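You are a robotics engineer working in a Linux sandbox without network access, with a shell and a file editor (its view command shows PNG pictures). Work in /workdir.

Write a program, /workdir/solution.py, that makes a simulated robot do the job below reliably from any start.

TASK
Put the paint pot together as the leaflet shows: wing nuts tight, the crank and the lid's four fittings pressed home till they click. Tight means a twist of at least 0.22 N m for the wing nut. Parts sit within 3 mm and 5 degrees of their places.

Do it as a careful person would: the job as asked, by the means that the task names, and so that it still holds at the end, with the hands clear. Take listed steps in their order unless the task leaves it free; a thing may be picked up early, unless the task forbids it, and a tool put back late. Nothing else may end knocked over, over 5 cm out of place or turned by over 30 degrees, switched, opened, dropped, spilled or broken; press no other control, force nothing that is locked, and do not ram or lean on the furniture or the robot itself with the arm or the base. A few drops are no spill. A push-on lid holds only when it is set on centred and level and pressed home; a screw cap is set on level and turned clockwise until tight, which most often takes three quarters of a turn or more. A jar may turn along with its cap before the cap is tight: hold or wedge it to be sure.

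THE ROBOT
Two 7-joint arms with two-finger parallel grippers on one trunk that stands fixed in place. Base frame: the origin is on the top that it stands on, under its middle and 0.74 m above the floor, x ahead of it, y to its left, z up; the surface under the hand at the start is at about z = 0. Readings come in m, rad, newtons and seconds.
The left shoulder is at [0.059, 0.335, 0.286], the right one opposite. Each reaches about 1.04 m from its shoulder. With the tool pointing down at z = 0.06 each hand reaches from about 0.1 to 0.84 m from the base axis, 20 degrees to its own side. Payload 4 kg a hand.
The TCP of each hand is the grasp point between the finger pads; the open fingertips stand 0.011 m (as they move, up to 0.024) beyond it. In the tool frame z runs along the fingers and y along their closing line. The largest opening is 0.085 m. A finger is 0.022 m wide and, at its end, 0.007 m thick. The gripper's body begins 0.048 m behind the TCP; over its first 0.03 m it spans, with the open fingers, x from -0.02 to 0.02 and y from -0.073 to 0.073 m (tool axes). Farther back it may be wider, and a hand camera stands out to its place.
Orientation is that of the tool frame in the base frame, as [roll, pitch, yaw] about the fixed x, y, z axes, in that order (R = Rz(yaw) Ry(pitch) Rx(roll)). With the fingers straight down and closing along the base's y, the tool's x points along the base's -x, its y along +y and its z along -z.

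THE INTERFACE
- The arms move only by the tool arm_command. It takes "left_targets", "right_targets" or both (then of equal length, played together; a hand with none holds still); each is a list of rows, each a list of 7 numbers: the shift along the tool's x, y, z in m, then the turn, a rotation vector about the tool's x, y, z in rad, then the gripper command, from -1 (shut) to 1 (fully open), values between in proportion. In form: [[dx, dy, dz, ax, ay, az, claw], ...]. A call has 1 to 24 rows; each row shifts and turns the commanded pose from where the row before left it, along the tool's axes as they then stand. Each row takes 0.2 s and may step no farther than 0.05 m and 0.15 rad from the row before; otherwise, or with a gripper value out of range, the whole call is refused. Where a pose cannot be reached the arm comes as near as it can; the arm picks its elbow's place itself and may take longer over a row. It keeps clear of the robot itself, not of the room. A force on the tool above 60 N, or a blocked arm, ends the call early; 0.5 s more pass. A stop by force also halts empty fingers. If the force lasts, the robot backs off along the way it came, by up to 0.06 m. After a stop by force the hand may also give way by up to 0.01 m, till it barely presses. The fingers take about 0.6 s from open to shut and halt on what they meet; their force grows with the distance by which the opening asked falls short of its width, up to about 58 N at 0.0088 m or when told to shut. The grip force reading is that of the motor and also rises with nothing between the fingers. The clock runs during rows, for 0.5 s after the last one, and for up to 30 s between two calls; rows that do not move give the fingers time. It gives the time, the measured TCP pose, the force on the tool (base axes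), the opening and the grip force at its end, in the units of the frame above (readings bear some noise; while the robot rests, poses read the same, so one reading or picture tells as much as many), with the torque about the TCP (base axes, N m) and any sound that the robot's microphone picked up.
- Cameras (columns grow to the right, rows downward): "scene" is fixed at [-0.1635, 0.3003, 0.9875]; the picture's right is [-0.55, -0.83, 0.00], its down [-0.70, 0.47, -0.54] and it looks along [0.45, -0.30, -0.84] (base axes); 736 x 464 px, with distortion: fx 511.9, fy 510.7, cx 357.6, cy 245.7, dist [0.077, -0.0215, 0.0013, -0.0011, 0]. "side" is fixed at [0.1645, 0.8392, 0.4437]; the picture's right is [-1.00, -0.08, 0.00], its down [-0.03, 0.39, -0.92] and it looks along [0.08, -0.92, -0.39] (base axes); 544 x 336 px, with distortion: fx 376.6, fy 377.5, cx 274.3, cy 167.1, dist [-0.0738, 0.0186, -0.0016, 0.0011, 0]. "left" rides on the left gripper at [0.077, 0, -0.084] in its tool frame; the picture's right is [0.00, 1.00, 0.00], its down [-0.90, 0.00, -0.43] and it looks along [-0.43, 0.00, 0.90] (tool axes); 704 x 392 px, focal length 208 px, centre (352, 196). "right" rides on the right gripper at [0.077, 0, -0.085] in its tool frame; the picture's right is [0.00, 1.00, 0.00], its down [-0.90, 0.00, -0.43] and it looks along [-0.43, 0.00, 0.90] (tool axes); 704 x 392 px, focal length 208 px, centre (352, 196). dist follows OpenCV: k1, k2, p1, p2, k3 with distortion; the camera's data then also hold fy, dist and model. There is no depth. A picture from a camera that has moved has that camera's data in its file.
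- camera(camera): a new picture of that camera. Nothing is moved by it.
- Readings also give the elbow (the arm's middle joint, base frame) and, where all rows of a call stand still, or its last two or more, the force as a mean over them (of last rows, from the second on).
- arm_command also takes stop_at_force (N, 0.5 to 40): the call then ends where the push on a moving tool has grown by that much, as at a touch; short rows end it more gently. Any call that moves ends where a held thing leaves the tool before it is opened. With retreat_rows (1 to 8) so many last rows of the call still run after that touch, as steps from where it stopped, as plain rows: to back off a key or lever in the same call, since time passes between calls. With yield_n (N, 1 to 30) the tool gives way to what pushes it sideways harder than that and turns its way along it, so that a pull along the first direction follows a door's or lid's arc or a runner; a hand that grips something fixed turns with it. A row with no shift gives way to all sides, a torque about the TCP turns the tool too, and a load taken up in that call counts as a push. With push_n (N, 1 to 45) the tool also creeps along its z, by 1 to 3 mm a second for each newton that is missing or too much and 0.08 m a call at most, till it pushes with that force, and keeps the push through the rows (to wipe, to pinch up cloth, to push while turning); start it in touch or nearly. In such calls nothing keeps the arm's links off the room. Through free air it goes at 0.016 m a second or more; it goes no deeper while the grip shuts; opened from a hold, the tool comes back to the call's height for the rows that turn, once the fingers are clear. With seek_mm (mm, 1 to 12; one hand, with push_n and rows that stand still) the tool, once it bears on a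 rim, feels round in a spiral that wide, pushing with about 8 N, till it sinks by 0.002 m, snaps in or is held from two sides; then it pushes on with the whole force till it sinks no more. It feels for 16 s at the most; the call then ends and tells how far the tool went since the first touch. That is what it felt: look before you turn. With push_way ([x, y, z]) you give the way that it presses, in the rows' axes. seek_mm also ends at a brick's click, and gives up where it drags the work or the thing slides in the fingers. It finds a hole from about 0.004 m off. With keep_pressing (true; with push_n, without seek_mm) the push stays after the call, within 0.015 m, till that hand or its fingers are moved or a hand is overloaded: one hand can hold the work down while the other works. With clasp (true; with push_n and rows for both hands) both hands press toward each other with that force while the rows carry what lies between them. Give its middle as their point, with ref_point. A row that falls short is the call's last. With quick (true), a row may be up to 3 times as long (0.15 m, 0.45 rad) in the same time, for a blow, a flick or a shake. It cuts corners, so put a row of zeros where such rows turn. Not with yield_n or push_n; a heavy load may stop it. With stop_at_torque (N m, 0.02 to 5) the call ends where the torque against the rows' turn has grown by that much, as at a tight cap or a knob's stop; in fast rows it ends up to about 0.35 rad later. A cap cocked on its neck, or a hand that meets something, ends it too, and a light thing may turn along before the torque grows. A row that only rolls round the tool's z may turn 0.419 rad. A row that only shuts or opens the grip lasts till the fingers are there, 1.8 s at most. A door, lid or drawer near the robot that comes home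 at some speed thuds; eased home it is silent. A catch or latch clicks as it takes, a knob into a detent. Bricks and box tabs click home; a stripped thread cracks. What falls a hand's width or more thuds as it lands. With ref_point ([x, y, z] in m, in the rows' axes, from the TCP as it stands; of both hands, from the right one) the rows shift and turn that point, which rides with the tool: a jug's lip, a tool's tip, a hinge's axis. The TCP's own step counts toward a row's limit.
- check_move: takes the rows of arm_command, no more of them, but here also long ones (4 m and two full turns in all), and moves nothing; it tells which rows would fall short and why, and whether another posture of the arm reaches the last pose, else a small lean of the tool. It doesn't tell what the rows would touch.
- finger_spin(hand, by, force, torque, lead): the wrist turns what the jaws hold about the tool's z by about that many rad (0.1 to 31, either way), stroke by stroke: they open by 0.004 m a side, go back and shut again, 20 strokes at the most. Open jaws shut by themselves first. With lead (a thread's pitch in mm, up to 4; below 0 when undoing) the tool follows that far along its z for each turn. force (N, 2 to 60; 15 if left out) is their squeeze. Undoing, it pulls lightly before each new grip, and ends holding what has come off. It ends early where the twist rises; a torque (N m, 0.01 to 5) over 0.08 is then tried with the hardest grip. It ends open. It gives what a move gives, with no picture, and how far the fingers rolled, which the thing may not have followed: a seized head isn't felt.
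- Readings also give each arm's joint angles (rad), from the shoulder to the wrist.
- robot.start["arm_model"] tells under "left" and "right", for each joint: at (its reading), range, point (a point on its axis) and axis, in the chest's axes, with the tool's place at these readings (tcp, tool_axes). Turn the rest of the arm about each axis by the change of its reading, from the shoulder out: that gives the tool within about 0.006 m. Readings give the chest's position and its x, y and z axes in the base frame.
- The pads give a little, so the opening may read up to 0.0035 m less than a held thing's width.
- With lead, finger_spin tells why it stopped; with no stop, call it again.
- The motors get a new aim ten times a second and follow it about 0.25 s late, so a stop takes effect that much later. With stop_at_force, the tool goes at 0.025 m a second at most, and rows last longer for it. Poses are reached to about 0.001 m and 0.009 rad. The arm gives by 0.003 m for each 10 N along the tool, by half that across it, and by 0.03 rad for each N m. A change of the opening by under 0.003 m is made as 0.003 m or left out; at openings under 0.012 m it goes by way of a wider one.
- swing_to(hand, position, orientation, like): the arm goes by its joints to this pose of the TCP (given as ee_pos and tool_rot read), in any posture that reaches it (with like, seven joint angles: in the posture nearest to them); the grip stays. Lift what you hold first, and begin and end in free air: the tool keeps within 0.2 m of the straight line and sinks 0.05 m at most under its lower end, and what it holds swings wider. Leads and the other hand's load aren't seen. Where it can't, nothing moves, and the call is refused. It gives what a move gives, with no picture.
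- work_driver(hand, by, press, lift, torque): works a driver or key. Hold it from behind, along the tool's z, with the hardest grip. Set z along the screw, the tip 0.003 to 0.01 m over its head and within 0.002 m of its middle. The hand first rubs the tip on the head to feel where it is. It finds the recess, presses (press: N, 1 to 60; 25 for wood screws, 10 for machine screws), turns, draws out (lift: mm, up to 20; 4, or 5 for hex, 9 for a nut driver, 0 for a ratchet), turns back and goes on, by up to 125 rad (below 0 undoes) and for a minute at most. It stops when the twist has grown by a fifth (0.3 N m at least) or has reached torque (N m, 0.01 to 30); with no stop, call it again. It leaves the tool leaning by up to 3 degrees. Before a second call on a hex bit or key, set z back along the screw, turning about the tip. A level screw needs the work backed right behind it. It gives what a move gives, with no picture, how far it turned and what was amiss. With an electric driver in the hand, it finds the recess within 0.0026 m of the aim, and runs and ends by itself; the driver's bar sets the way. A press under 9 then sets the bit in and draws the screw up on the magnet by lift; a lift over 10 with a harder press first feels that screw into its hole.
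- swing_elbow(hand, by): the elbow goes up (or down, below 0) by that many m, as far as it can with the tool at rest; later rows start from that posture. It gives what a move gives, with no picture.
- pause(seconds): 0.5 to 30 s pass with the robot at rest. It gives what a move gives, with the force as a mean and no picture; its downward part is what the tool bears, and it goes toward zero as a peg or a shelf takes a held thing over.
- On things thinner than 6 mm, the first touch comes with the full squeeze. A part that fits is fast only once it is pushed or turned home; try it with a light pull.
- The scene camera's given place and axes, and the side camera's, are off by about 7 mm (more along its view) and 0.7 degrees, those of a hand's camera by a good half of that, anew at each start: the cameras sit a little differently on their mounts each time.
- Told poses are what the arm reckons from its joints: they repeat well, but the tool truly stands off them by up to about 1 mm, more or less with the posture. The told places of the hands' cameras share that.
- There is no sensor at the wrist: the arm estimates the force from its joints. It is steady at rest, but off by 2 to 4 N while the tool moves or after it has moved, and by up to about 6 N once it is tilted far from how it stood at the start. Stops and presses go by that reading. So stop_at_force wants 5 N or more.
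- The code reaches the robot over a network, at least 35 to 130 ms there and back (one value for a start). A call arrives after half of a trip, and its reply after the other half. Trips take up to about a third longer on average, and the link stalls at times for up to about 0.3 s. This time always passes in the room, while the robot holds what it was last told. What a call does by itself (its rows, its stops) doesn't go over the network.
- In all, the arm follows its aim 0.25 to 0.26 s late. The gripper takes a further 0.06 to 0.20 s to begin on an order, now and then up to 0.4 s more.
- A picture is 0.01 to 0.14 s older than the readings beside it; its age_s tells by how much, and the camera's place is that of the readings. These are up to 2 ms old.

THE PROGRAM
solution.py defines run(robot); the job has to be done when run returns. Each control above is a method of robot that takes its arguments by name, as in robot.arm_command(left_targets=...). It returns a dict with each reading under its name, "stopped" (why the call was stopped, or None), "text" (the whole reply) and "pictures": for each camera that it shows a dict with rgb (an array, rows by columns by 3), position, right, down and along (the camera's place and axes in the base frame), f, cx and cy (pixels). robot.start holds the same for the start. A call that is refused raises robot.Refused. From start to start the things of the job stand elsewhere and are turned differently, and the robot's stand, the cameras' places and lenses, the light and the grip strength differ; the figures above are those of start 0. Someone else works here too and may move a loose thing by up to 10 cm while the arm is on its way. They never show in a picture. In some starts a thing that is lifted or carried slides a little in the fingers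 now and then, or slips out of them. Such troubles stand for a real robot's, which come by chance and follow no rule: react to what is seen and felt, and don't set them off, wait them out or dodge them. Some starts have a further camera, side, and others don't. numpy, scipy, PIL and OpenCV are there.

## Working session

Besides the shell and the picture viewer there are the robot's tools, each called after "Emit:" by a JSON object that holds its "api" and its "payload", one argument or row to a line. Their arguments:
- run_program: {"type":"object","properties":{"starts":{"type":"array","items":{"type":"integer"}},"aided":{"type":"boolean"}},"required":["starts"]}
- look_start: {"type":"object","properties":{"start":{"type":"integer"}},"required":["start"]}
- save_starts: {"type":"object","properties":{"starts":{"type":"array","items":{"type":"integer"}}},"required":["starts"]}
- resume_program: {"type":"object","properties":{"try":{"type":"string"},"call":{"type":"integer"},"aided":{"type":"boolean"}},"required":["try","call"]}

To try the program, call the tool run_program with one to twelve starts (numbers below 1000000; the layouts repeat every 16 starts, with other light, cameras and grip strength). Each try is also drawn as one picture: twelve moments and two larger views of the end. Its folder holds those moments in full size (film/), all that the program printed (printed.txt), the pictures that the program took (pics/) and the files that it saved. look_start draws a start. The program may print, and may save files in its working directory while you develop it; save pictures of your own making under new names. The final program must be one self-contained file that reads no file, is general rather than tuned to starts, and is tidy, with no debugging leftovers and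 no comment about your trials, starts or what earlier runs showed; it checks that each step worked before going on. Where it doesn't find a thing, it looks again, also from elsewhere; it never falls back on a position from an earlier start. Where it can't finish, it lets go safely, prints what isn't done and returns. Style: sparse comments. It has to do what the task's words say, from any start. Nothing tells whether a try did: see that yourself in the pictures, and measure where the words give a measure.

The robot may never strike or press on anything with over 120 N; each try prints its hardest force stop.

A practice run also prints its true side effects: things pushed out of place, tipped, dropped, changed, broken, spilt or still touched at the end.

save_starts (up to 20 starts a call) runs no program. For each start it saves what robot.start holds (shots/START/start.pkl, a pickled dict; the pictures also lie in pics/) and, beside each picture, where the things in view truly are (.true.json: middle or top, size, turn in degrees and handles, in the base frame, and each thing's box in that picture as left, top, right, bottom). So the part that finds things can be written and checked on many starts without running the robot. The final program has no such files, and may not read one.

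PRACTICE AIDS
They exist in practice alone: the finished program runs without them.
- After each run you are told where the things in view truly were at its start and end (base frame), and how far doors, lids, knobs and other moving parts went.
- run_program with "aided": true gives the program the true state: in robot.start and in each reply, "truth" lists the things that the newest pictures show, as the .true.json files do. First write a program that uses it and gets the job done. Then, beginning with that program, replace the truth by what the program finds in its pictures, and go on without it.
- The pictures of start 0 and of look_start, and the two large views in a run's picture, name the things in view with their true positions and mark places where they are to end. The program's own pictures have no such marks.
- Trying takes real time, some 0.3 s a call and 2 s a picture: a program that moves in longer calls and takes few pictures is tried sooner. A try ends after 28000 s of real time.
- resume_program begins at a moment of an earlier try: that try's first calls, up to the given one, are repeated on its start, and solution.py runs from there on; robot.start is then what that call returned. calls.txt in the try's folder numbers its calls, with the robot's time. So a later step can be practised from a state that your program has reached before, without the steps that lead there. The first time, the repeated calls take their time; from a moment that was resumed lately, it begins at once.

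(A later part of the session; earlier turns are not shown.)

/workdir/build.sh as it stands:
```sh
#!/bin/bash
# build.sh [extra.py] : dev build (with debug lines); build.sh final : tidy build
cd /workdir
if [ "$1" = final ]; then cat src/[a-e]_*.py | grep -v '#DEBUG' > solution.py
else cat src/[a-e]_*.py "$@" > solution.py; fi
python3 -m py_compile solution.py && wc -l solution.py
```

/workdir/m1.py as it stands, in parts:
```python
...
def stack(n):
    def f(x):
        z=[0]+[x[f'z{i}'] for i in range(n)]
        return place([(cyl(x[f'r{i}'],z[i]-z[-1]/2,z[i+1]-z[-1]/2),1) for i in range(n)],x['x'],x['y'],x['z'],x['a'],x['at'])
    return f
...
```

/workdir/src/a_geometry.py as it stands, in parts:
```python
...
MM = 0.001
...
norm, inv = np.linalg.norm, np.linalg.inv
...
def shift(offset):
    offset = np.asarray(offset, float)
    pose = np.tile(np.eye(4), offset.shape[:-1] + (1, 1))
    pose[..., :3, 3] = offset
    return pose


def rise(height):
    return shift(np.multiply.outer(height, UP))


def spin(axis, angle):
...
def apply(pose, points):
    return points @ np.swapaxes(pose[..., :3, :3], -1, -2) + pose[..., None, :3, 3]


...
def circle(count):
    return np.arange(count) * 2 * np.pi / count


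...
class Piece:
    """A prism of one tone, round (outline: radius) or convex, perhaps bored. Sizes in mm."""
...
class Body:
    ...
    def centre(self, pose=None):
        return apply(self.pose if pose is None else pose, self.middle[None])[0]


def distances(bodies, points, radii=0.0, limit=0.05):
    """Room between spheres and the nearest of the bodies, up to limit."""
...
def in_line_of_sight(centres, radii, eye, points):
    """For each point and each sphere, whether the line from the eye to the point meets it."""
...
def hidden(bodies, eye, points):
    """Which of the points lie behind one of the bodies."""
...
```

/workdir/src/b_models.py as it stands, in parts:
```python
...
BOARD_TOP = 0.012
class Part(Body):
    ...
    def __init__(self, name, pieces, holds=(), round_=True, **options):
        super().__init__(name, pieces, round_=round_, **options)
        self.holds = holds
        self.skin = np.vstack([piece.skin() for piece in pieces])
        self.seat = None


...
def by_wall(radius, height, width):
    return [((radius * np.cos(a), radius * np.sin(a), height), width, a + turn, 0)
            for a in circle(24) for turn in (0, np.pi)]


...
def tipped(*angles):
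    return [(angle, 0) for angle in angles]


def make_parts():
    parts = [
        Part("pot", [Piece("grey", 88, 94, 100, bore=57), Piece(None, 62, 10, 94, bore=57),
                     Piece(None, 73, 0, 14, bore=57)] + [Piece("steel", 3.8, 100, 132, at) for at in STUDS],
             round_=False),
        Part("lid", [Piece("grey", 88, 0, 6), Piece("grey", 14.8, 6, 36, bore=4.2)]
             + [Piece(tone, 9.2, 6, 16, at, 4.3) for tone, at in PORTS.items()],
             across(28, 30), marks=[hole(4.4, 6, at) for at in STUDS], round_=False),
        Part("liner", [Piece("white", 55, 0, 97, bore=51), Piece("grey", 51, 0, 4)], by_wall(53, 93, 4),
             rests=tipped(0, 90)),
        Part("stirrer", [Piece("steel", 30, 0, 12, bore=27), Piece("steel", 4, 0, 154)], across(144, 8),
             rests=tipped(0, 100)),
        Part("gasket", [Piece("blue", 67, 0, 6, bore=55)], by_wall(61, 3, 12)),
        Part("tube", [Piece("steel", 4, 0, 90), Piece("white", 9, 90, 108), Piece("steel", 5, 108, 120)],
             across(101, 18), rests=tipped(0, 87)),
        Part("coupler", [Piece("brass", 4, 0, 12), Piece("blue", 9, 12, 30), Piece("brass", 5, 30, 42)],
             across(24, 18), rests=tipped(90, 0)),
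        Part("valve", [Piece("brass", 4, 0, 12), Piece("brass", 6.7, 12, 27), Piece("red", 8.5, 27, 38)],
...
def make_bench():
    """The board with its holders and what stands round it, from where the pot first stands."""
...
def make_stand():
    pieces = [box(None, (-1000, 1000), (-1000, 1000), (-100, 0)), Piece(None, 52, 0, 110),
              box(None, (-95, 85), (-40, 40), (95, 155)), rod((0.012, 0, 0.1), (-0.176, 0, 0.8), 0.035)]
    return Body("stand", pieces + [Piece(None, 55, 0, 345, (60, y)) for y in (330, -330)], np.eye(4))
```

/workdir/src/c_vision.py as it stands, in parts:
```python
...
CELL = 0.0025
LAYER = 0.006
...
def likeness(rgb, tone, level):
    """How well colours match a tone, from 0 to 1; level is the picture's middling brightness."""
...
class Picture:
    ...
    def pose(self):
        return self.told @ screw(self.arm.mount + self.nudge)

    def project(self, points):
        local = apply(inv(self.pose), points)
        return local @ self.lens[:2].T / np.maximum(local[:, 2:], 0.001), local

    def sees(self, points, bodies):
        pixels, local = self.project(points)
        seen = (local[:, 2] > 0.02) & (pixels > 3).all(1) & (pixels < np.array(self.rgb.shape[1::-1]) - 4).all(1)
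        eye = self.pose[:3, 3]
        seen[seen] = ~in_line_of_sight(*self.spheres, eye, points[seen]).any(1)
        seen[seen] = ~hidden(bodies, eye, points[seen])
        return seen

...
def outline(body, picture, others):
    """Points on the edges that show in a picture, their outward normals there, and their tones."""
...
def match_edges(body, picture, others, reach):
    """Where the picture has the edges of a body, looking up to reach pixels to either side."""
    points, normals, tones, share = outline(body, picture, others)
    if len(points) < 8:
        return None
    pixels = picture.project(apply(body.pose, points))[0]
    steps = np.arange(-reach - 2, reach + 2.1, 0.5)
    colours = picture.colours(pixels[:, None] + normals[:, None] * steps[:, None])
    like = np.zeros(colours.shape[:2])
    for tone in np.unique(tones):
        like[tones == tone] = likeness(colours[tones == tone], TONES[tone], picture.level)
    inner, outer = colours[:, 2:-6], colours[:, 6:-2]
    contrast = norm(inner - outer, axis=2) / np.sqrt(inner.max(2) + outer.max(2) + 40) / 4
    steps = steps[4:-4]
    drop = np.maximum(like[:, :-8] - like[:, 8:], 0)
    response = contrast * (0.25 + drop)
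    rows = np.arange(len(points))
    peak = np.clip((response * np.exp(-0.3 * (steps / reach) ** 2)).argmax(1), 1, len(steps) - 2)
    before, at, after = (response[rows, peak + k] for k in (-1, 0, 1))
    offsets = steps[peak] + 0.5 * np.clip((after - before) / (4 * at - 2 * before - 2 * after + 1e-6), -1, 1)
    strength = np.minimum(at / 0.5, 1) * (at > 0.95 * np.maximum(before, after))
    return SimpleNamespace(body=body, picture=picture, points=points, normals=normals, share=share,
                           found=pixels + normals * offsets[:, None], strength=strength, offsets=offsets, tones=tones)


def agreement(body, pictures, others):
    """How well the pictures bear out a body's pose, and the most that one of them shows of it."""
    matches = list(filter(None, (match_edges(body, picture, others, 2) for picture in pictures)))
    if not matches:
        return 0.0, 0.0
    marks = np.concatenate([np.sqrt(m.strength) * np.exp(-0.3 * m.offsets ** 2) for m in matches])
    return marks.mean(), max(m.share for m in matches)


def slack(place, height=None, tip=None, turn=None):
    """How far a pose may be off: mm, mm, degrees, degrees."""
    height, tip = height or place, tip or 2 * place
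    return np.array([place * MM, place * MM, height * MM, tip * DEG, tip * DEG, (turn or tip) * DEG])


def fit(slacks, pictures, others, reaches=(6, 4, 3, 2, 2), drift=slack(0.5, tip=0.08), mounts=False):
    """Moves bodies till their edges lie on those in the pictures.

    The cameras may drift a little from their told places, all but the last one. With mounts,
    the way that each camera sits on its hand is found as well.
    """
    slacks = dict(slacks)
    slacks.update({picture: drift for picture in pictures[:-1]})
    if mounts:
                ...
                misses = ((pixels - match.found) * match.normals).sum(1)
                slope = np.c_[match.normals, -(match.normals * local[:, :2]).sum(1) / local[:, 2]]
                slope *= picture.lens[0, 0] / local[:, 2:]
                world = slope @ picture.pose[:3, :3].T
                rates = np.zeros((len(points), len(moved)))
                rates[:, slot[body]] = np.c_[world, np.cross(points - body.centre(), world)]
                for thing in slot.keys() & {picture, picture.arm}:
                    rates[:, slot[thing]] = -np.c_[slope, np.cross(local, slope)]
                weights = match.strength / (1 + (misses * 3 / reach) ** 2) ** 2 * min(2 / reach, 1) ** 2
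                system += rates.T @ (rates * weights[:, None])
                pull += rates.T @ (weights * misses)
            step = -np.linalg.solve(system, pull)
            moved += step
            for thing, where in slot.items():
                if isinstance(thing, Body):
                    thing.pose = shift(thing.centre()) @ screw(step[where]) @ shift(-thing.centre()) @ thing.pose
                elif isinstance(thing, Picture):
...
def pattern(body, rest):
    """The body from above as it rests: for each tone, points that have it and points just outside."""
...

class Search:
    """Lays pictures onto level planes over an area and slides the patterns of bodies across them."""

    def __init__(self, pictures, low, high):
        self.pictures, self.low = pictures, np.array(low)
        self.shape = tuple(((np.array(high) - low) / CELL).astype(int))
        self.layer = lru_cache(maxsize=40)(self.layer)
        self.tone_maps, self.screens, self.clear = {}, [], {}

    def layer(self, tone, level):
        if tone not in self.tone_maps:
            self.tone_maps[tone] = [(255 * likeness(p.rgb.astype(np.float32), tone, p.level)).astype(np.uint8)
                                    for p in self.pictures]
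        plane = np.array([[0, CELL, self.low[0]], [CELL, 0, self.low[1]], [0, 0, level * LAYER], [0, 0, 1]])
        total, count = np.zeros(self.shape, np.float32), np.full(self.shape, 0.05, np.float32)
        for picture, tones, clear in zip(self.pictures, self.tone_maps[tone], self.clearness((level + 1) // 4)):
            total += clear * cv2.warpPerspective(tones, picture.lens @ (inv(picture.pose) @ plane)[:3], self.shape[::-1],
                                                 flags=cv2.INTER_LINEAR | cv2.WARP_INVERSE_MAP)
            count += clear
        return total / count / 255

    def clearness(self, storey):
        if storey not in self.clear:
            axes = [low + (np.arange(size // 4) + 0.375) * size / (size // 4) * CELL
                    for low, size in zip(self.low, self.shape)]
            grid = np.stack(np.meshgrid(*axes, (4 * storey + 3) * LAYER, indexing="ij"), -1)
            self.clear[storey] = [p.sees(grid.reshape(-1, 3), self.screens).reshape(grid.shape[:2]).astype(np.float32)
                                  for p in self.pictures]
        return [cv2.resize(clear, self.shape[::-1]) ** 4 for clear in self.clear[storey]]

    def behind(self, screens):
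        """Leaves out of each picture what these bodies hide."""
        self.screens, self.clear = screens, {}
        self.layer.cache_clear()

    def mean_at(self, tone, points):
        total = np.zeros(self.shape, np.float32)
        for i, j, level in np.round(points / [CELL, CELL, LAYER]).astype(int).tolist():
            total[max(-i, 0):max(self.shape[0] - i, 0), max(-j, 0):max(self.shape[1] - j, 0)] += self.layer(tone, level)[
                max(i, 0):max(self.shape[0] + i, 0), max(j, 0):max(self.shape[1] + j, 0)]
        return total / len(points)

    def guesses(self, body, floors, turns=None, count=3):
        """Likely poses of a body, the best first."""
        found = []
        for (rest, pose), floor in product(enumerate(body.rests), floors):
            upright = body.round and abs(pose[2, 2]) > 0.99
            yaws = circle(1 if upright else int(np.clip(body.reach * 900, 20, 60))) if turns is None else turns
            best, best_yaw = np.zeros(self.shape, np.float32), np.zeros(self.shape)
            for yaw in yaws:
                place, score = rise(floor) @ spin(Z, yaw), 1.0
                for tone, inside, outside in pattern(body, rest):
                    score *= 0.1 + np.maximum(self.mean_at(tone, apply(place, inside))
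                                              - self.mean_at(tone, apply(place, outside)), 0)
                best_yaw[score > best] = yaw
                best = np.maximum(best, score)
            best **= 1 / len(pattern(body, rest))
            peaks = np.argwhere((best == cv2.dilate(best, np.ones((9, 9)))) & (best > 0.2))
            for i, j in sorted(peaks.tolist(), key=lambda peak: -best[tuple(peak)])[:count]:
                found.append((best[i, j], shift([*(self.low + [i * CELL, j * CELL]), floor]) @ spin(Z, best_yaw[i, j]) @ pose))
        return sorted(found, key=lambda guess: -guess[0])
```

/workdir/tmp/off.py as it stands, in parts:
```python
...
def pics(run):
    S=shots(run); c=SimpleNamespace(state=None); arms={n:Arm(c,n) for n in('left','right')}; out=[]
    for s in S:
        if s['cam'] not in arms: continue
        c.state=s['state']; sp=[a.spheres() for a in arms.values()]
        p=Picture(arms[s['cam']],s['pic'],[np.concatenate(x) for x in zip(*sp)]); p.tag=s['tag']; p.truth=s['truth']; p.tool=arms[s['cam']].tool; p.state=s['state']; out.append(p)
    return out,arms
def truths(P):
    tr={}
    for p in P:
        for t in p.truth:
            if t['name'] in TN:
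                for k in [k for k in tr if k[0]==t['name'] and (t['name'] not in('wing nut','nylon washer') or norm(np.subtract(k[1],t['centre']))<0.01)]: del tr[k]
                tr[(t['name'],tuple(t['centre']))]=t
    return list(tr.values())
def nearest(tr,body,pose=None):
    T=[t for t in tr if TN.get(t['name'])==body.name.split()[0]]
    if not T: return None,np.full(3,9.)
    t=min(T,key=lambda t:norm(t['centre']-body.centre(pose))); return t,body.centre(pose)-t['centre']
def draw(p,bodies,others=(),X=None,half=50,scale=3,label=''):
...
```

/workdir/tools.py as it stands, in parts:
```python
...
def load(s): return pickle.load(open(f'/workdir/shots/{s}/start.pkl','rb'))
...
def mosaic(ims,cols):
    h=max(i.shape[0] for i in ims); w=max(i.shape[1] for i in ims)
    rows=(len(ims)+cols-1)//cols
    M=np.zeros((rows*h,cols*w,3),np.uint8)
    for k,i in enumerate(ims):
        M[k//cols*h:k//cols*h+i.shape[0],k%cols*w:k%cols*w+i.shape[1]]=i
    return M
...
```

View /workdir/tmp/m.png

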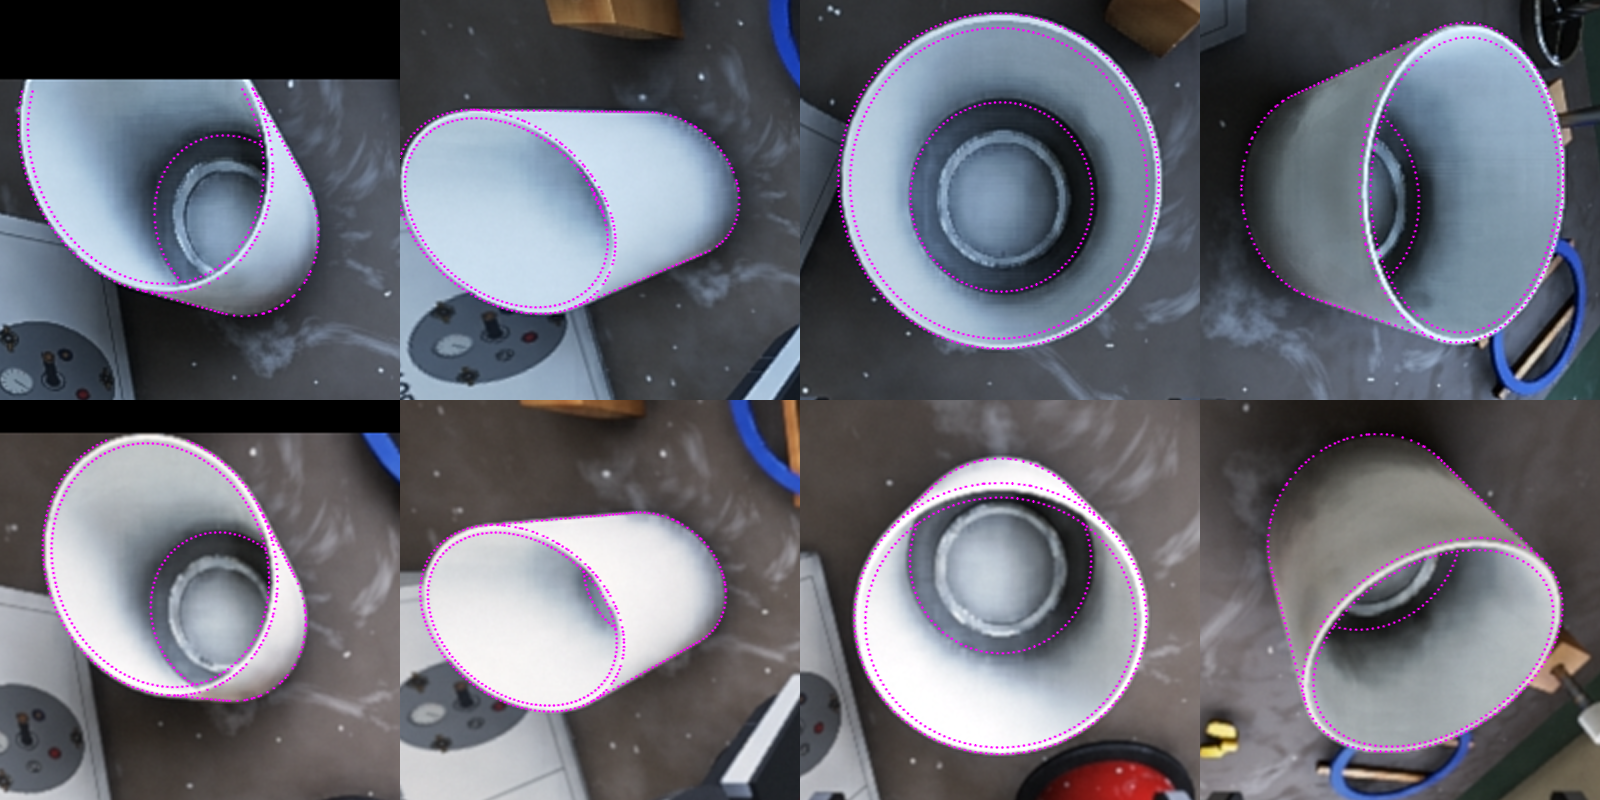

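```bash
cd /workdir && python3 - <<'EOF'
s=open('src/c_vision.py').read()
i=s.index('class Search:')
s=s[:i]+'''class Search:
    """Lays pictures onto level planes over an area and slides the patterns of bodies across them."""

    def __init__(self, pictures, low, high, screens):
        self.pictures, self.low = pictures, np.array(low)
        self.shape = tuple(((np.array(high) - low) / CELL).astype(int))
        self.raised = np.zeros(self.shape, bool)
        self.tones, self.plane, self.layer = (lru_cache(maxsize=30)(f) for f in (self.tones, self.plane, self.layer))
        self.grounds, self.free = [], []
        for picture in pictures:
            height, width = picture.rgb.shape[:2]
            pixels = np.stack(np.meshgrid(np.arange(1.5, width, 4), np.arange(1.5, height, 4), 1.0), -1)
            rays = pixels.reshape(-1, 3) @ (picture.pose[:3, :3] @ inv(picture.lens)).T
            eye = picture.pose[:3, 3]
            self.grounds.append(eye + rays * ((eye[2] - BOARD_TOP - 0.001) / np.maximum(-rays[:, 2:], 0.05)))
            self.free.append(~in_line_of_sight(*picture.spheres, eye, self.grounds[-1]).any(1) & (rays[:, 2] < -0.1))
        self.leave_out(screens)

    def leave_out(self, bodies):
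        """Blanks the pixels that these bodies account for."""
        self.masks = []
        for picture, ground, free in zip(self.pictures, self.grounds, self.free):
            free[free] = ~hidden(bodies, picture.pose[:3, 3], ground[free])
            mask = cv2.resize(255 * free.reshape(len(picture.rgb) // 4, -1).astype(np.uint8), picture.rgb.shape[1::-1])
            self.masks.append(255 * (mask > 215).astype(np.uint8))
        for cache in (self.plane, self.layer):
            cache.cache_clear()

    def stand_on(self, bench):
        cells = np.stack(np.meshgrid(*map(np.arange, self.shape), 0.0, indexing="ij"), -1).reshape(-1, 3)
        self.raised = (distances([bench], cells * CELL + [*self.low, 0.006], limit=0.001) < 0).reshape(self.shape)
        self.leave_out([bench])

    def tones(self, tone):
        return [(255 * likeness(p.rgb.astype(np.float32), tone, p.level)).astype(np.uint8) for p in self.pictures]

    def plane(self, tone, level):
        grid = np.array([[0, CELL, self.low[0]], [CELL, 0, self.low[1]], [0, 0, level * LAYER], [0, 0, 1]])
        images = map(np.minimum, self.tones(tone), self.masks) if tone else self.masks
        total = np.zeros(self.shape, np.float32)
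        for picture, image in zip(self.pictures, images):
            if picture.pose[2, 3] > level * LAYER + 0.03:
                total += cv2.warpPerspective(image, picture.lens @ (inv(picture.pose) @ grid)[:3], self.shape[::-1],
                                             flags=cv2.INTER_LINEAR | cv2.WARP_INVERSE_MAP)
        return total / (self.plane(None, level) + 60) if tone else total

    def layer(self, tone, level):
        return np.where(self.raised, self.plane(tone, level + round(BOARD_TOP / LAYER)), self.plane(tone, level))

    def mean_at(self, tone, points):
        total = np.zeros(self.shape, np.float32)
        for i, j, level in np.round(points / [CELL, CELL, LAYER]).astype(int).tolist():
            total[max(-i, 0):max(self.shape[0] - i, 0), max(-j, 0):max(self.shape[1] - j, 0)] += self.layer(tone, level)[
                max(i, 0):max(self.shape[0] + i, 0), max(j, 0):max(self.shape[1] + j, 0)]
        return total / len(points)

    def guesses(self, body, rest, lift=0.0, turns=None, count=8):
        """Likely poses of a body in one of its rests, with their scores, the best first."""
        if turns is None:
            upright = body.round and abs(body.rests[rest][2, 2]) > 0.99
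            turns = circle(1 if upright else int(np.clip(body.reach * 900, 20, 60)))
        best, best_turn = np.zeros(self.shape, np.float32), np.zeros(self.shape)
        for turn in turns:
            place, score = rise(lift) @ spin(Z, turn), 1.0
            for tone, inside, outside in pattern(body, rest):
                score *= 0.1 + np.maximum(self.mean_at(tone, apply(place, inside))
                                          - self.mean_at(tone, apply(place, outside)), 0)
            best_turn[score > best] = turn
            best = np.maximum(best, score)
        best **= 1 / len(pattern(body, rest))
        peaks = np.argwhere((best == cv2.dilate(best, np.ones((7, 7)))) & (best > 0.18))
        return [(best[i, j], shift([*(self.low + [i * CELL, j * CELL]), lift + BOARD_TOP * self.raised[i, j]])
                 @ spin(Z, best_turn[i, j]) @ body.rests[rest])
                for i, j in sorted(peaks.tolist(), key=lambda peak: -best[tuple(peak)])[:count]]
'''
open('src/c_vision.py','w').write(s)
s=open('src/b_models.py').read()
s=s.replace('''[Piece("white", 55, 0, 97, bore=51), Piece("grey", 51, 0, 4)], by_wall(53, 93, 4),
             rests=tipped(0, 90)),''','''[Piece("white", 55, 0, 97, bore=52), Piece(None, 52, 0, 4)], by_wall(53.5, 93, 3),
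             marks=[Piece("grey", 36, 4, 8, bore=31.5)], rests=tipped(0, 90)),''')
open('src/b_models.py','w').write(s)
EOF
./build.sh && cd tmp && cat > t.py <<'EOF'
from off import *
M=pickle.load(open('mounts.pkl','rb'))
for run in sys.argv[1:]:
    P,arms=pics(f'022_start{run}'); SV=P[:7]; tr=truths(SV)
    for a,m in zip(arms.values(),M[run]): a.mount=m
    parts=make_parts(); bench=make_bench(); stand=make_stand(); known=[stand]
    t=time.process_time(); se=Search(SV,(-0.08,-0.7),(0.64,0.56),[stand])
    g=se.guesses(bench,0,turns=[0]); bench.pose=g[0][1]; fit({bench:slack(5,0.5,0.1,1)},SV,[]); known.append(bench); se.stand_on(bench); print('RUN',run,bench.pose[:3,3],agreement(bench,SV,[])[0],time.process_time()-t)
    for n in ('lid','pot','liner','gasket','coupler','nut 1','nut 2','nut 3','washer 1','washer 2','washer 3','valve','gauge','crank','tube','stirrer'):
        b=parts[n]; t0=time.process_time(); res=[]
        for r in range(len(b.rests)):
            k=0
            for s,p in se.guesses(b,r,0.01 if n[:3] in('lid','gas','was') else 0,turns=[0] if n in('pot','lid') else None,count=12):
                if distances(known,apply(p,b.skin)).min()<-0.008: continue
                b.pose=p; fit({b:slack(4,tip=8)},SV,known,reaches=(3,2,2) if b.reach<0.06 else (7,4,3,2)); d=distances(known,apply(b.pose,b.skin)).min()
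                if d>-0.005: res.append((agreement(b,SV,known)[0],s,b.pose,d,r))
                k+=1
                if k==4: break
            if n in('liner','tube','stirrer') and res and max(res,key=lambda r:r[0])[0]>0.45: break
        res.sort(key=lambda r:-r[0]-r[1]); T=[r for r in res if norm(nearest(tr,b,r[2])[1])<0.012]; F=[r for r in res if norm(nearest(tr,b,r[2])[1])>=0.012]
        f=lambda r:'%.2f/%.2f r%d'%(r[1],r[0],r[4])
        print(n[:5],'OK' if T and T[0] is res[0] else 'BAD',*map(f,T[:1]),'|',*map(f,F[:1]),'%.0fs'%(time.process_time()-t0),end='; ')
        if res: b.pose=res[0][2]; known.append(b); se.leave_out([b])
    print()
EOF
timeout 550 python3 t.py 17 16 25
```

```text
964 solution.py
RUN 17 [ 0.369  -0.1448 -0.0003] 0.4904190665694688 2.547628181
lid OK 0.60/0.80 r0 | 0.20/0.18 r0 1s; pot OK 0.53/0.61 r0 | 0.35/0.19 r0 1s; liner OK 0.24/0.62 r0 | 0.25/0.18 r0 0s; gaske OK 0.77/0.90 r0 | 0.27/0.24 r0 0s; coupl OK 0.52/0.74 r0 | 0.25/0.40 r0 1s; nut 1 OK 0.71/0.83 r0 | 0.54/0.42 r3 2s; nut 2 OK 0.58/0.83 r0 | 0.53/0.42 r3 1s; nut 3 OK 0.63/0.72 r1 | 0.53/0.42 r3 1s; washe OK 0.71/0.93 r0 | 0.51/0.44 r0 0s; washe OK 0.65/0.87 r0 | 0.51/0.44 r0 0s; washe OK 0.49/0.93 r0 | 0.51/0.44 r0 0s; valve OK 0.61/0.76 r0 | 0.33/0.50 r2 1s; gauge OK 0.34/0.69 r0 | 0.29/0.37 r3 2s; crank OK 0.43/0.47 r0 | 0.36/0.48 r4 3s; tube BAD | 0.59/0.28 r0 1s; stirr BAD | 0.28/0.40 r1 1s; 
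RUN 16 [ 0.3696 -0.1431  0.0002] 0.4635558753279899 2.3381319450000007
lid OK 0.60/0.76 r0 | 0.19/0.22 r0 1s; pot OK 0.64/0.61 r0 | 0.39/0.19 r0 0s; liner OK 0.36/0.63 r0 | 0.32/0.19 r0 0s; gaske OK 0.77/0.90 r0 | 0.28/0.20 r0 0s; coupl OK 0.49/0.69 r0 | 0.22/0.39 r0 1s; nut 1 OK 0.72/0.82 r2 | 0.59/0.43 r3 1s; nut 2 OK 0.62/0.82 r0 | 0.56/0.40 r3 1s; nut 3 OK 0.61/0.81 r0 | 0.56/0.42 r3 1s; washe OK 0.60/0.85 r0 | 0.57/0.42 r0 0s; washe OK 0.40/0.93 r0 | 0.57/0.42 r0 0s; washe OK 0.51/0.76 r0 | 0.57/0.42 r0 0s; valve OK 0.50/0.68 r0 | 0.25/0.45 r0 1s; gauge BAD 0.29/0.35 r0 | 0.23/0.41 r1 2s; crank BAD | 0.41/0.57 r2 3s; tube BAD | 0.39/0.39 r1 1s; stirr OK 0.53/0.61 r0 | 0.21/0.26 r0 0s; 
RUN 25 [ 0.3197 -0.0948  0.0003] 0.5180299403531714 2.4749976029999985
lid OK 0.62/0.78 r0 | 0.20/0.18 r0 1s; pot OK 0.59/0.62 r0 | 0.29/0.20 r0 1s; liner OK 0.27/0.67 r0 | 0.25/0.24 r0 1s; gaske OK 0.78/0.92 r0 | 0.27/0.26 r0 0s; coupl OK 0.51/0.75 r0 | 0.23/0.34 r0 1s; nut 1 OK 0.58/0.75 r2 | 0.48/0.35 r3 2s; nut 2 OK 0.56/0.74 r1 | 0.52/0.38 r3 1s; nut 3 OK 0.52/0.70 r0 | 0.49/0.35 r3 1s; washe OK 0.51/0.93 r0 | 0.49/0.35 r0 0s; washe OK 0.44/0.84 r0 | 0.49/0.35 r0 0s; washe OK 0.40/0.81 r0 | 0.49/0.35 r0 0s; valve OK 0.59/0.75 r0 | 0.23/0.47 r2 1s; gauge OK 0.31/0.72 r0 | 0.22/0.38 r3 2s; crank BAD 0.35/0.25 r2 | 0.41/0.45 r0 3s; tube BAD | 0.48/0.35 r0 1s; stirr OK 0.42/0.57 r1 | 0.35/0.19 r1 2s; 
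```

```bash
cd /workdir/tmp && cat > v.py <<'EOF'
from off import *
M=pickle.load(open('mounts.pkl','rb'))
ims=[]
for run,n,tn in (('17','tube','pickup tube'),('16','tube','pickup tube'),('16','gauge','pressure gauge'),('16','crank','stirrer crank'),('25','crank','stirrer crank'),('17','crank','stirrer crank')):
    P,arms=pics(f'022_start{run}'); SV=P[:7]; tr=truths(SV)
    for a,m in zip(arms.values(),M[run]): a.mount=m
    parts=make_parts(); b=parts[n]
    t=[t for t in tr if t['name']==tn][0]; print(t)
    b.pose=shift([*t['centre'][:2],t['foot_top_z'][0]])
    row=[]
    for p in SV+[q for q in P if q.tag==tn]:
        if p.sees(np.array([t['centre']]),[])[0]: row.append(draw(p,[b] if n!='crank' else [],X=t['centre'],half=55 if n=='tube' or p.tag!='survey' else 27.5,scale=2 if n=='tube' or p.tag!='survey' else 4,label=p.tag))
    ims+=(row[-7:]+[np.zeros((220,220,3),np.uint8)]*7)[:7]
cv2.imwrite('m.png',mosaic(ims,7))
EOF
python3 v.py
```

```text
{'name': 'pickup tube', 'centre': [0.455, -0.485, 0.072], 'size': [0.018, 0.018, 0.12], 'yaw': -90.0, 'tilt': 0, 'foot_top_z': [0.012, 0.132]}
{'name': 'pickup tube', 'centre': [0.455, -0.485, 0.072], 'size': [0.018, 0.018, 0.12], 'yaw': -90.0, 'tilt': 0, 'foot_top_z': [0.012, 0.132]}
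{'name': 'pressure gauge', 'centre': [0.183, 0.186, 0.02], 'size': [0.04, 0.04, 0.04], 'yaw': -109.0, 'tilt': 0, 'foot_top_z': [0.0, 0.04]}
{'name': 'stirrer crank', 'centre': [0.486, 0.308, 0.021], 'size': [0.054, 0.02, 0.043], 'yaw': 110.0, 'tilt': 90, 'foot_top_z': [0.01, 0.033]}
{'name': 'stirrer crank', 'centre': [0.36, 0.394, 0.015], 'size': [0.054, 0.02, 0.043], 'yaw': -61.0, 'tilt': 94, 'foot_top_z': [-0.005, 0.035]}
{'name': 'stirrer crank', 'centre': [0.294, 0.24, 0.021], 'size': [0.054, 0.02, 0.043], 'yaw': 103.0, 'tilt': 90, 'foot_top_z': [0.01, 0.033]}
```

View /workdir/tmp/m.png

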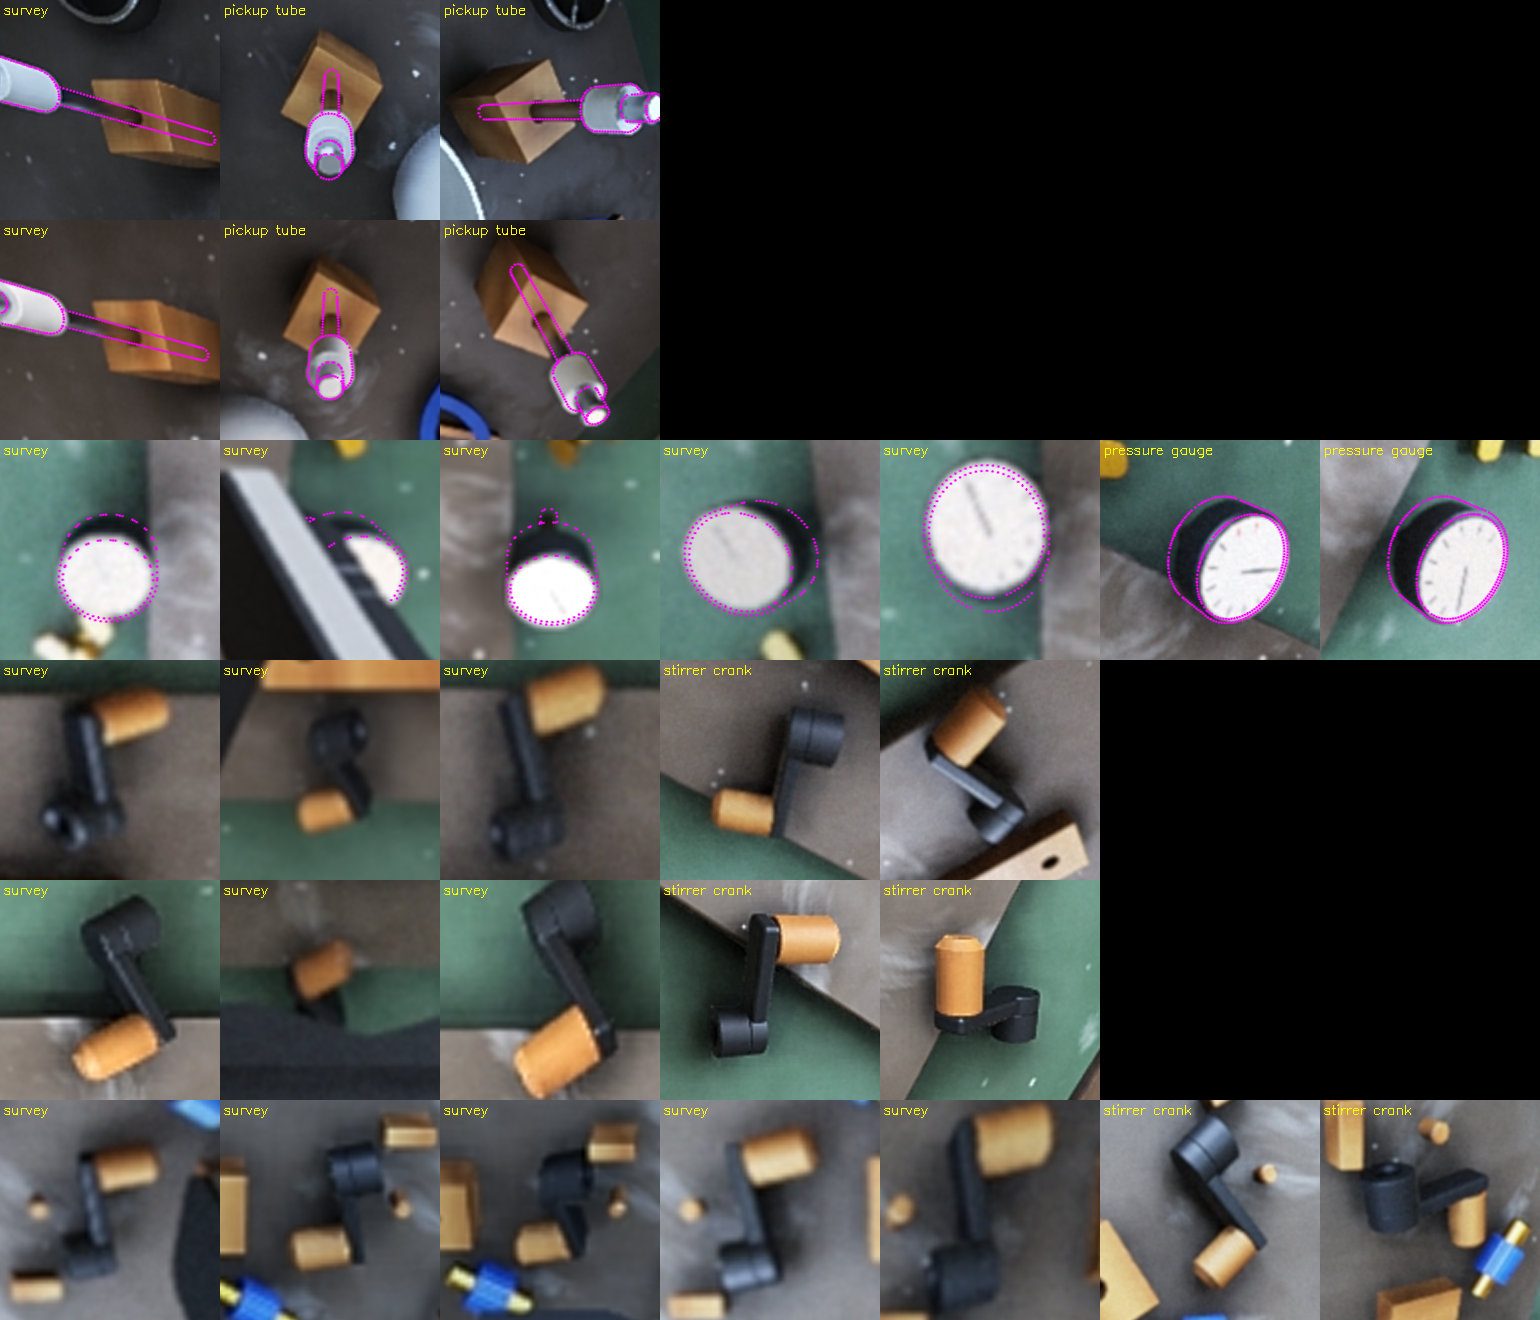

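```bash
cd /workdir && python3 - <<'EOF'
s=open('src/c_vision.py').read()
s=s.replace('''        self.raised = np.zeros(self.shape, bool)
        self.tones, self.plane, self.layer = (lru_cache(maxsize=30)(f) for f in (self.tones, self.plane, self.layer))
''','''        self.tones, self.layer = lru_cache(maxsize=5)(self.tones), lru_cache(maxsize=60)(self.layer)
''')
s=s.replace('''        for cache in (self.plane, self.layer):
            cache.cache_clear()
''','''        self.layer.cache_clear()
''')
i=s.index('    def stand_on'); j=s.index('    def tones(')
s=s[:i]+s[j:]
i=s.index('    def layer(self'); j=s.index('    def mean_at')
s=s[:i]+s[j:]
s=s.replace('def plane(self','def layer(self').replace('self.plane(None','self.layer(None')
s=s.replace('def guesses(self, body, rest, lift=0.0, turns=None, count=8)','def guesses(self, body, rest, floor, turns=None)').replace('rise(lift) @ spin','rise(floor) @ spin')
s=s.replace('''lift + BOARD_TOP * self.raised[i, j]])
                 @ spin''','''floor])
                 @ spin''').replace('[:count]]','[:15]]')
s=s.replace('''    """Where the picture has the edges of a body, looking up to reach pixels to either side."""
    points, normals, tones, share = outline(body, picture, others)
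    if len(points) < 8:
        return None
    pixels = picture.project(apply(body.pose, points))[0]
''','''    """Where the picture has the edges of a body, looking about reach mm to either side."""
    points, normals, tones, share = outline(body, picture, others)
    if len(points) < 8:
        return None
    pixels, local = picture.project(apply(body.pose, points))
    reach = max(2, round(reach * MM * picture.lens[0, 0] / np.median(local[:, 2])))
''')
s=s.replace("strength=strength, offsets=offsets, tones=tones)","strength=strength, offsets=offsets, reach=reach)")
s=s.replace("match_edges(body, picture, others, 2) for","match_edges(body, picture, others, 0) for")
s=s.replace("reaches=(6, 4, 3, 2, 2)","reaches=(5, 3, 2, 1, 1)")
s=s.replace("(misses * 3 / reach) ** 2) ** 2 * min(2 / reach, 1) ** 2","(misses * 3 / match.reach) ** 2) ** 2 * (2 / match.reach) ** 2")
s+='''

def candidates(part, search, known, floors, earlier, tries):
    """Fitted poses of a part with their merits, starting from earlier poses and from new guesses."""
    found = []
    for rest in range(len(part.rests)):
        guesses = [(0.3, pose) for pose in earlier if rest == 0]
        for floor in floors:
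            guesses += [(score, pose) for score, pose in search.guesses(part, rest, floor)
                        if abs(distances(known, apply(pose, part.skin)).min()) < 0.007][:tries]
        for score, part.pose in guesses:
            fit({part: slack(4, tip=8)}, search.pictures, known, (4, 2, 1) if part.reach < 0.06 else (10, 5, 2, 1))
            match, share = agreement(part, search.pictures, known)
            if share > 0.25 and abs(distances(known, apply(part.pose, part.skin)).min()) < 0.006:
                found.append(SimpleNamespace(merit=match + 0.3 * score, match=match, pose=part.pose, kind=part.kind, score=score, rest=rest))
        if part.reach > 0.06 and any(option.match > 0.55 for option in found):
            break
    return found


def identify(parts, search, known, floors, least, tries=2):
    """Gives each of the parts the pose that the pictures bear out best, or None."""
    options = []
    for kind in dict.fromkeys(part.kind for part in parts):
        alike = [part for part in parts if part.kind == kind]
        earlier = [part.pose for part in alike if part.pose is not None]
        options += candidates(alike[0], search, known, floors, earlier, tries + len(alike) - 1)
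    left, settled = list(parts), []
    for option in sorted(options, key=lambda option: -option.merit):
        for part in [part for part in left if part.kind == option.kind and option.match > least][:1]:
            if distances(settled, apply(option.pose, part.skin)).min() > -0.002 and all(
                    norm(other.centre() - part.centre(option.pose)) > 0.01 for other in settled):
                part.pose = option.pose
                part.option = option  #DEBUG
                settled.append(part)
                left.remove(part)
    for part in left:
        part.pose = None
    return options  #DEBUG
'''
open('src/c_vision.py','w').write(s)
s=open('src/b_models.py').read()
s=s.replace("        self.holds = holds\n","        self.holds, self.kind = holds, name.split()[0]\n")
open('src/b_models.py','w').write(s)
EOF
./build.sh && cd tmp && cat > t.py <<'EOF'
from off import *
M=pickle.load(open('mounts.pkl','rb'))
def rep(parts,opts,tr,tag=''):
    for b in parts:
        F=[o for o in opts if o.kind==b.kind and norm(nearest(tr,b,o.pose)[1])>0.015]
        f='|%.2f'%max(o.match for o in F) if F else ''
        if b.pose is None: print(b.name[:5],'NONE'+f,end='; '); continue
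        e=norm(nearest(tr,b)[1]); print(b.name[:3],('BAD' if e>0.008 else '')+'%.0fmm %.2f'%(e*1000,b.option.match)+f,end='; ')
out={}
for run in sys.argv[1:]:
    P,arms=pics(f'022_start{run}'); SV=P[:7]; tr=truths(SV)
    for a,m in zip(arms.values(),M[run]): a.mount=m
    parts=make_parts(); bench=make_bench(); stand=make_stand(); known=[stand]
    t=time.process_time(); se=Search(SV,(-0.04,-0.66),(0.62,0.52),[stand])
    g=se.guesses(bench,0,0,turns=[0]); bench.pose=g[0][1]; fit({bench:slack(5,0.5,0.1,1)},SV,[]); known.append(bench); se.leave_out([bench]); print('RUN',run,end=' ')
    for kinds,fl in ((['pot'],[0.012]),(['lid','gasket'],[0.022]),(['liner'],[0,0.012]),(['washer'],[0.021]),(['coupler','nut','valve','gauge','crank','tube','stirrer'],[0,0.012])):
        ps=[p for p in parts.values() if p.kind in kinds]; o=identify(ps,se,known,fl,0.35); rep(ps,o,tr)
        new=[p for p in ps if p.pose is not None]; known+=new; se.leave_out(new)
    print('cpu %.0f'%(time.process_time()-t))
    pickle.dump((bench.pose,{n:p.pose for n,p in parts.items()}),open(f'sv{run}.pkl','wb'))
EOF
(timeout 560 python3 t.py 16 17 18 19 21 23 > o1 2>&1 & timeout 560 python3 t.py 25 26 27 28 31 > o2 2>&1; wait; cat o1 o2)
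```

```text
994 solution.py
RUN 16 pot 1mm 0.54|0.18; lid NONE|0.16; gas 1mm 0.89|0.19; lin 0mm 0.64|0.19; was 2mm 0.91|0.26; was 1mm 0.85|0.26; was 1mm 0.76|0.26; sti 1mm 0.62|0.26; tub BAD1045mm 0.36|0.36; cou 1mm 0.68|0.47; val 3mm 0.69|0.46; gau BAD257mm 0.36|0.36; cra BAD443mm 0.45|0.45; nut 1mm 0.82|0.44; nut 2mm 0.78|0.44; nut 1mm 0.67|0.44; cpu 22
RUN 17 pot 1mm 0.56|0.21; lid NONE|0.19; gas 1mm 0.89|0.16; lin BAD9mm 0.37|0.23; was 1mm 0.93|0.25; was 1mm 0.93|0.25; was 1mm 0.87|0.25; stirr NONE|0.25; tub BAD1045mm 0.38|0.38; cou 1mm 0.74|0.50; val 1mm 0.74|0.51; gau 2mm 0.62|0.34; cra 6mm 0.46|0.37; nut 1mm 0.83|0.45; nut 1mm 0.83|0.45; nut 2mm 0.72|0.45; cpu 23
RUN 18 pot 1mm 0.51|0.23; lid NONE|0.24; gas 1mm 0.82|0.24; lin 2mm 0.68|0.19; was 2mm 0.92|0.21; was 1mm 0.83|0.21; was 1mm 0.85|0.21; sti 1mm 0.67|0.21; tube NONE|0.29; cou 1mm 0.64|0.42; val 2mm 0.73|0.53; gau 5mm 0.35|0.35; cra BAD657mm 0.38|0.38; nut 2mm 0.73|0.38; nut 1mm 0.66|0.38; nut 2mm 0.65|0.38; cpu 19
RUN 19 pot 1mm 0.58|0.21; lid NONE|0.25; gas 1mm 0.91|0.19; lin 1mm 0.70|0.20; was 1mm 0.91|0.39; was 1mm 0.84|0.39; was BAD232mm 0.39|0.39; sti 2mm 0.63|0.24; tube NONE|0.23; cou 1mm 0.76|0.54; val 2mm 0.66|0.51; gau 2mm 0.67|0.47; cra BAD41mm 0.46|0.46; nut 2mm 0.71|0.52; nut 0mm 0.68|0.52; nut 3mm 0.62|0.52; cpu 20
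RUN 21 pot 0mm 0.56|0.21; lid NONE|0.22; gas 1mm 0.88|0.17; lin 1mm 0.67|0.14; was 1mm 0.93|0.39; was 0mm 0.81|0.39; was BAD231mm 0.39|0.39; sti 1mm 0.60|0.20; tube NONE|0.22; cou 1mm 0.68|0.33; val 2mm 0.60|0.37; gau 2mm 0.65|0.47; cra 3mm 0.61|0.53; nut 0mm 0.79|0.44; nut 0mm 0.78|0.44; nut 1mm 0.69|0.44; cpu 19
RUN 23 pot 1mm 0.58|0.20; lid NONE|0.24; gas 1mm 0.89; lin 0mm 0.72|0.20; was 1mm 0.95|0.19; was 1mm 0.97|0.19; was 1mm 0.82|0.19; sti 1mm 0.67|0.22; tub 3mm 0.81|0.41; cou 1mm 0.78|0.58; val 2mm 0.67|0.48; gau 2mm 0.58|0.52; cra 4mm 0.42|0.39; nut 1mm 0.75|0.37; nut 1mm 0.69|0.37; nut 1mm 0.66|0.37; cpu 17
RUN 25 pot 1mm 0.57|0.23; lid 0mm 0.81|0.25; gas 1mm 0.92|0.21; lin 1mm 0.67|0.23; was 1mm 0.92; was 1mm 0.84; was 1mm 0.81; sti 2mm 0.56|0.28; tube NONE|0.35; cou 1mm 0.74|0.38; val 1mm 0.73|0.46; gau 2mm 0.72|0.35; cra BAD258mm 0.48|0.48; nut 1mm 0.74|0.39; nut 1mm 0.71|0.39; nut 5mm 0.44|0.39; cpu 21
RUN 26 pot 2mm 0.53|0.22; lid NONE|0.25; gas 2mm 0.87; liner NONE|0.23; was 2mm 0.96|0.22; was 2mm 0.91|0.22; was 2mm 0.86|0.22; sti 2mm 0.67|0.22; tub 2mm 0.76|0.26; cou 3mm 0.71|0.59; val 2mm 0.75|0.48; gau 1mm 0.80|0.35; cra 3mm 0.65|0.40; nut 2mm 0.68|0.54; nut 1mm 0.65|0.54; nut 1mm 0.58|0.54; cpu 22
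RUN 27 pot 1mm 0.56|0.20; lid NONE|0.22; gas 1mm 0.89|0.18; liner NONE|0.31; was 0mm 0.92|0.41; was 1mm 0.83|0.41; was 1mm 0.83|0.41; sti 1mm 0.62|0.20; tub BAD1048mm 0.41|0.41; cou 0mm 0.69|0.52; val 1mm 0.73|0.50; gau 1mm 0.76|0.38; cra BAD345mm 0.43|0.43; nut 1mm 0.84|0.45; nut 1mm 0.83|0.45; nut 2mm 0.78|0.45; cpu 21
RUN 28 pot 1mm 0.51|0.23; lid NONE|0.21; gas 1mm 0.88|0.20; liner NONE|0.20; was 2mm 0.88|0.19; was 2mm 0.88|0.19; was 2mm 0.82|0.19; sti 1mm 0.67|0.22; tube NONE|0.27; cou 1mm 0.73|0.57; val 3mm 0.60|0.48; gau 2mm 0.57|0.40; cra BAD21mm 0.58|0.58; nut 1mm 0.79|0.44; nut 2mm 0.81|0.44; nut 3mm 0.72|0.44; cpu 19
RUN 31 pot 1mm 0.57|0.22; lid NONE|0.23; gas 1mm 0.91|0.17; lin 1mm 0.69|0.18; was 1mm 0.86|0.20; was 1mm 0.84|0.20; was 0mm 0.80|0.20; sti 1mm 0.65|0.26; tube NONE|0.23; cou 1mm 0.78|0.51; val 1mm 0.69|0.53; gau 1mm 0.71|0.36; cra BAD442mm 0.40|0.40; nut 1mm 0.88|0.48; nut 2mm 0.79|0.48; nut 1mm 0.65|0.48; cpu 19
```

```bash
cd /workdir/tmp && cat > v.py <<'EOF'
from off import *
M=pickle.load(open('mounts.pkl','rb'))
ims=[]
for run in ('16','25','31'):
    P,arms=pics(f'022_start{run}'); SV=P[:7]
    for a,m in zip(arms.values(),M[run]): a.mount=m
    bp,poses=pickle.load(open(f'sv{run}.pkl','rb')); parts=make_parts(); bench=make_bench(); bench.pose=bp
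    b=parts['crank']; b.pose=poses['crank']; print(b.centre()-bp[:3,3]); row=[]
    for p in SV:
        if p.sees(b.centre()[None],[])[0]: row.append(draw(p,[b],half=32,scale=4))
    ims+=(row+[np.zeros((256,256,3),np.uint8)]*6)[:6]
top=mosaic(ims,6)
se=Search(SV,(-0.04,-0.66),(0.62,0.52),[make_stand(),bench])
m=[(p.rgb[:,:,::-1]*(0.35+0.65*(k[...,None]>0))).astype(np.uint8) for p,k in zip(SV,se.masks)]
low=mosaic([m[i] for i in (1,4,5,6)],2)
cv2.imwrite('m.png',mosaic([top,low],1))
EOF
python3 v.py
```

```text
[-0.3019  0.5954  0.0203]
[0.2725 0.6008 0.0096]
[-0.3456  0.5954  0.0209]
```

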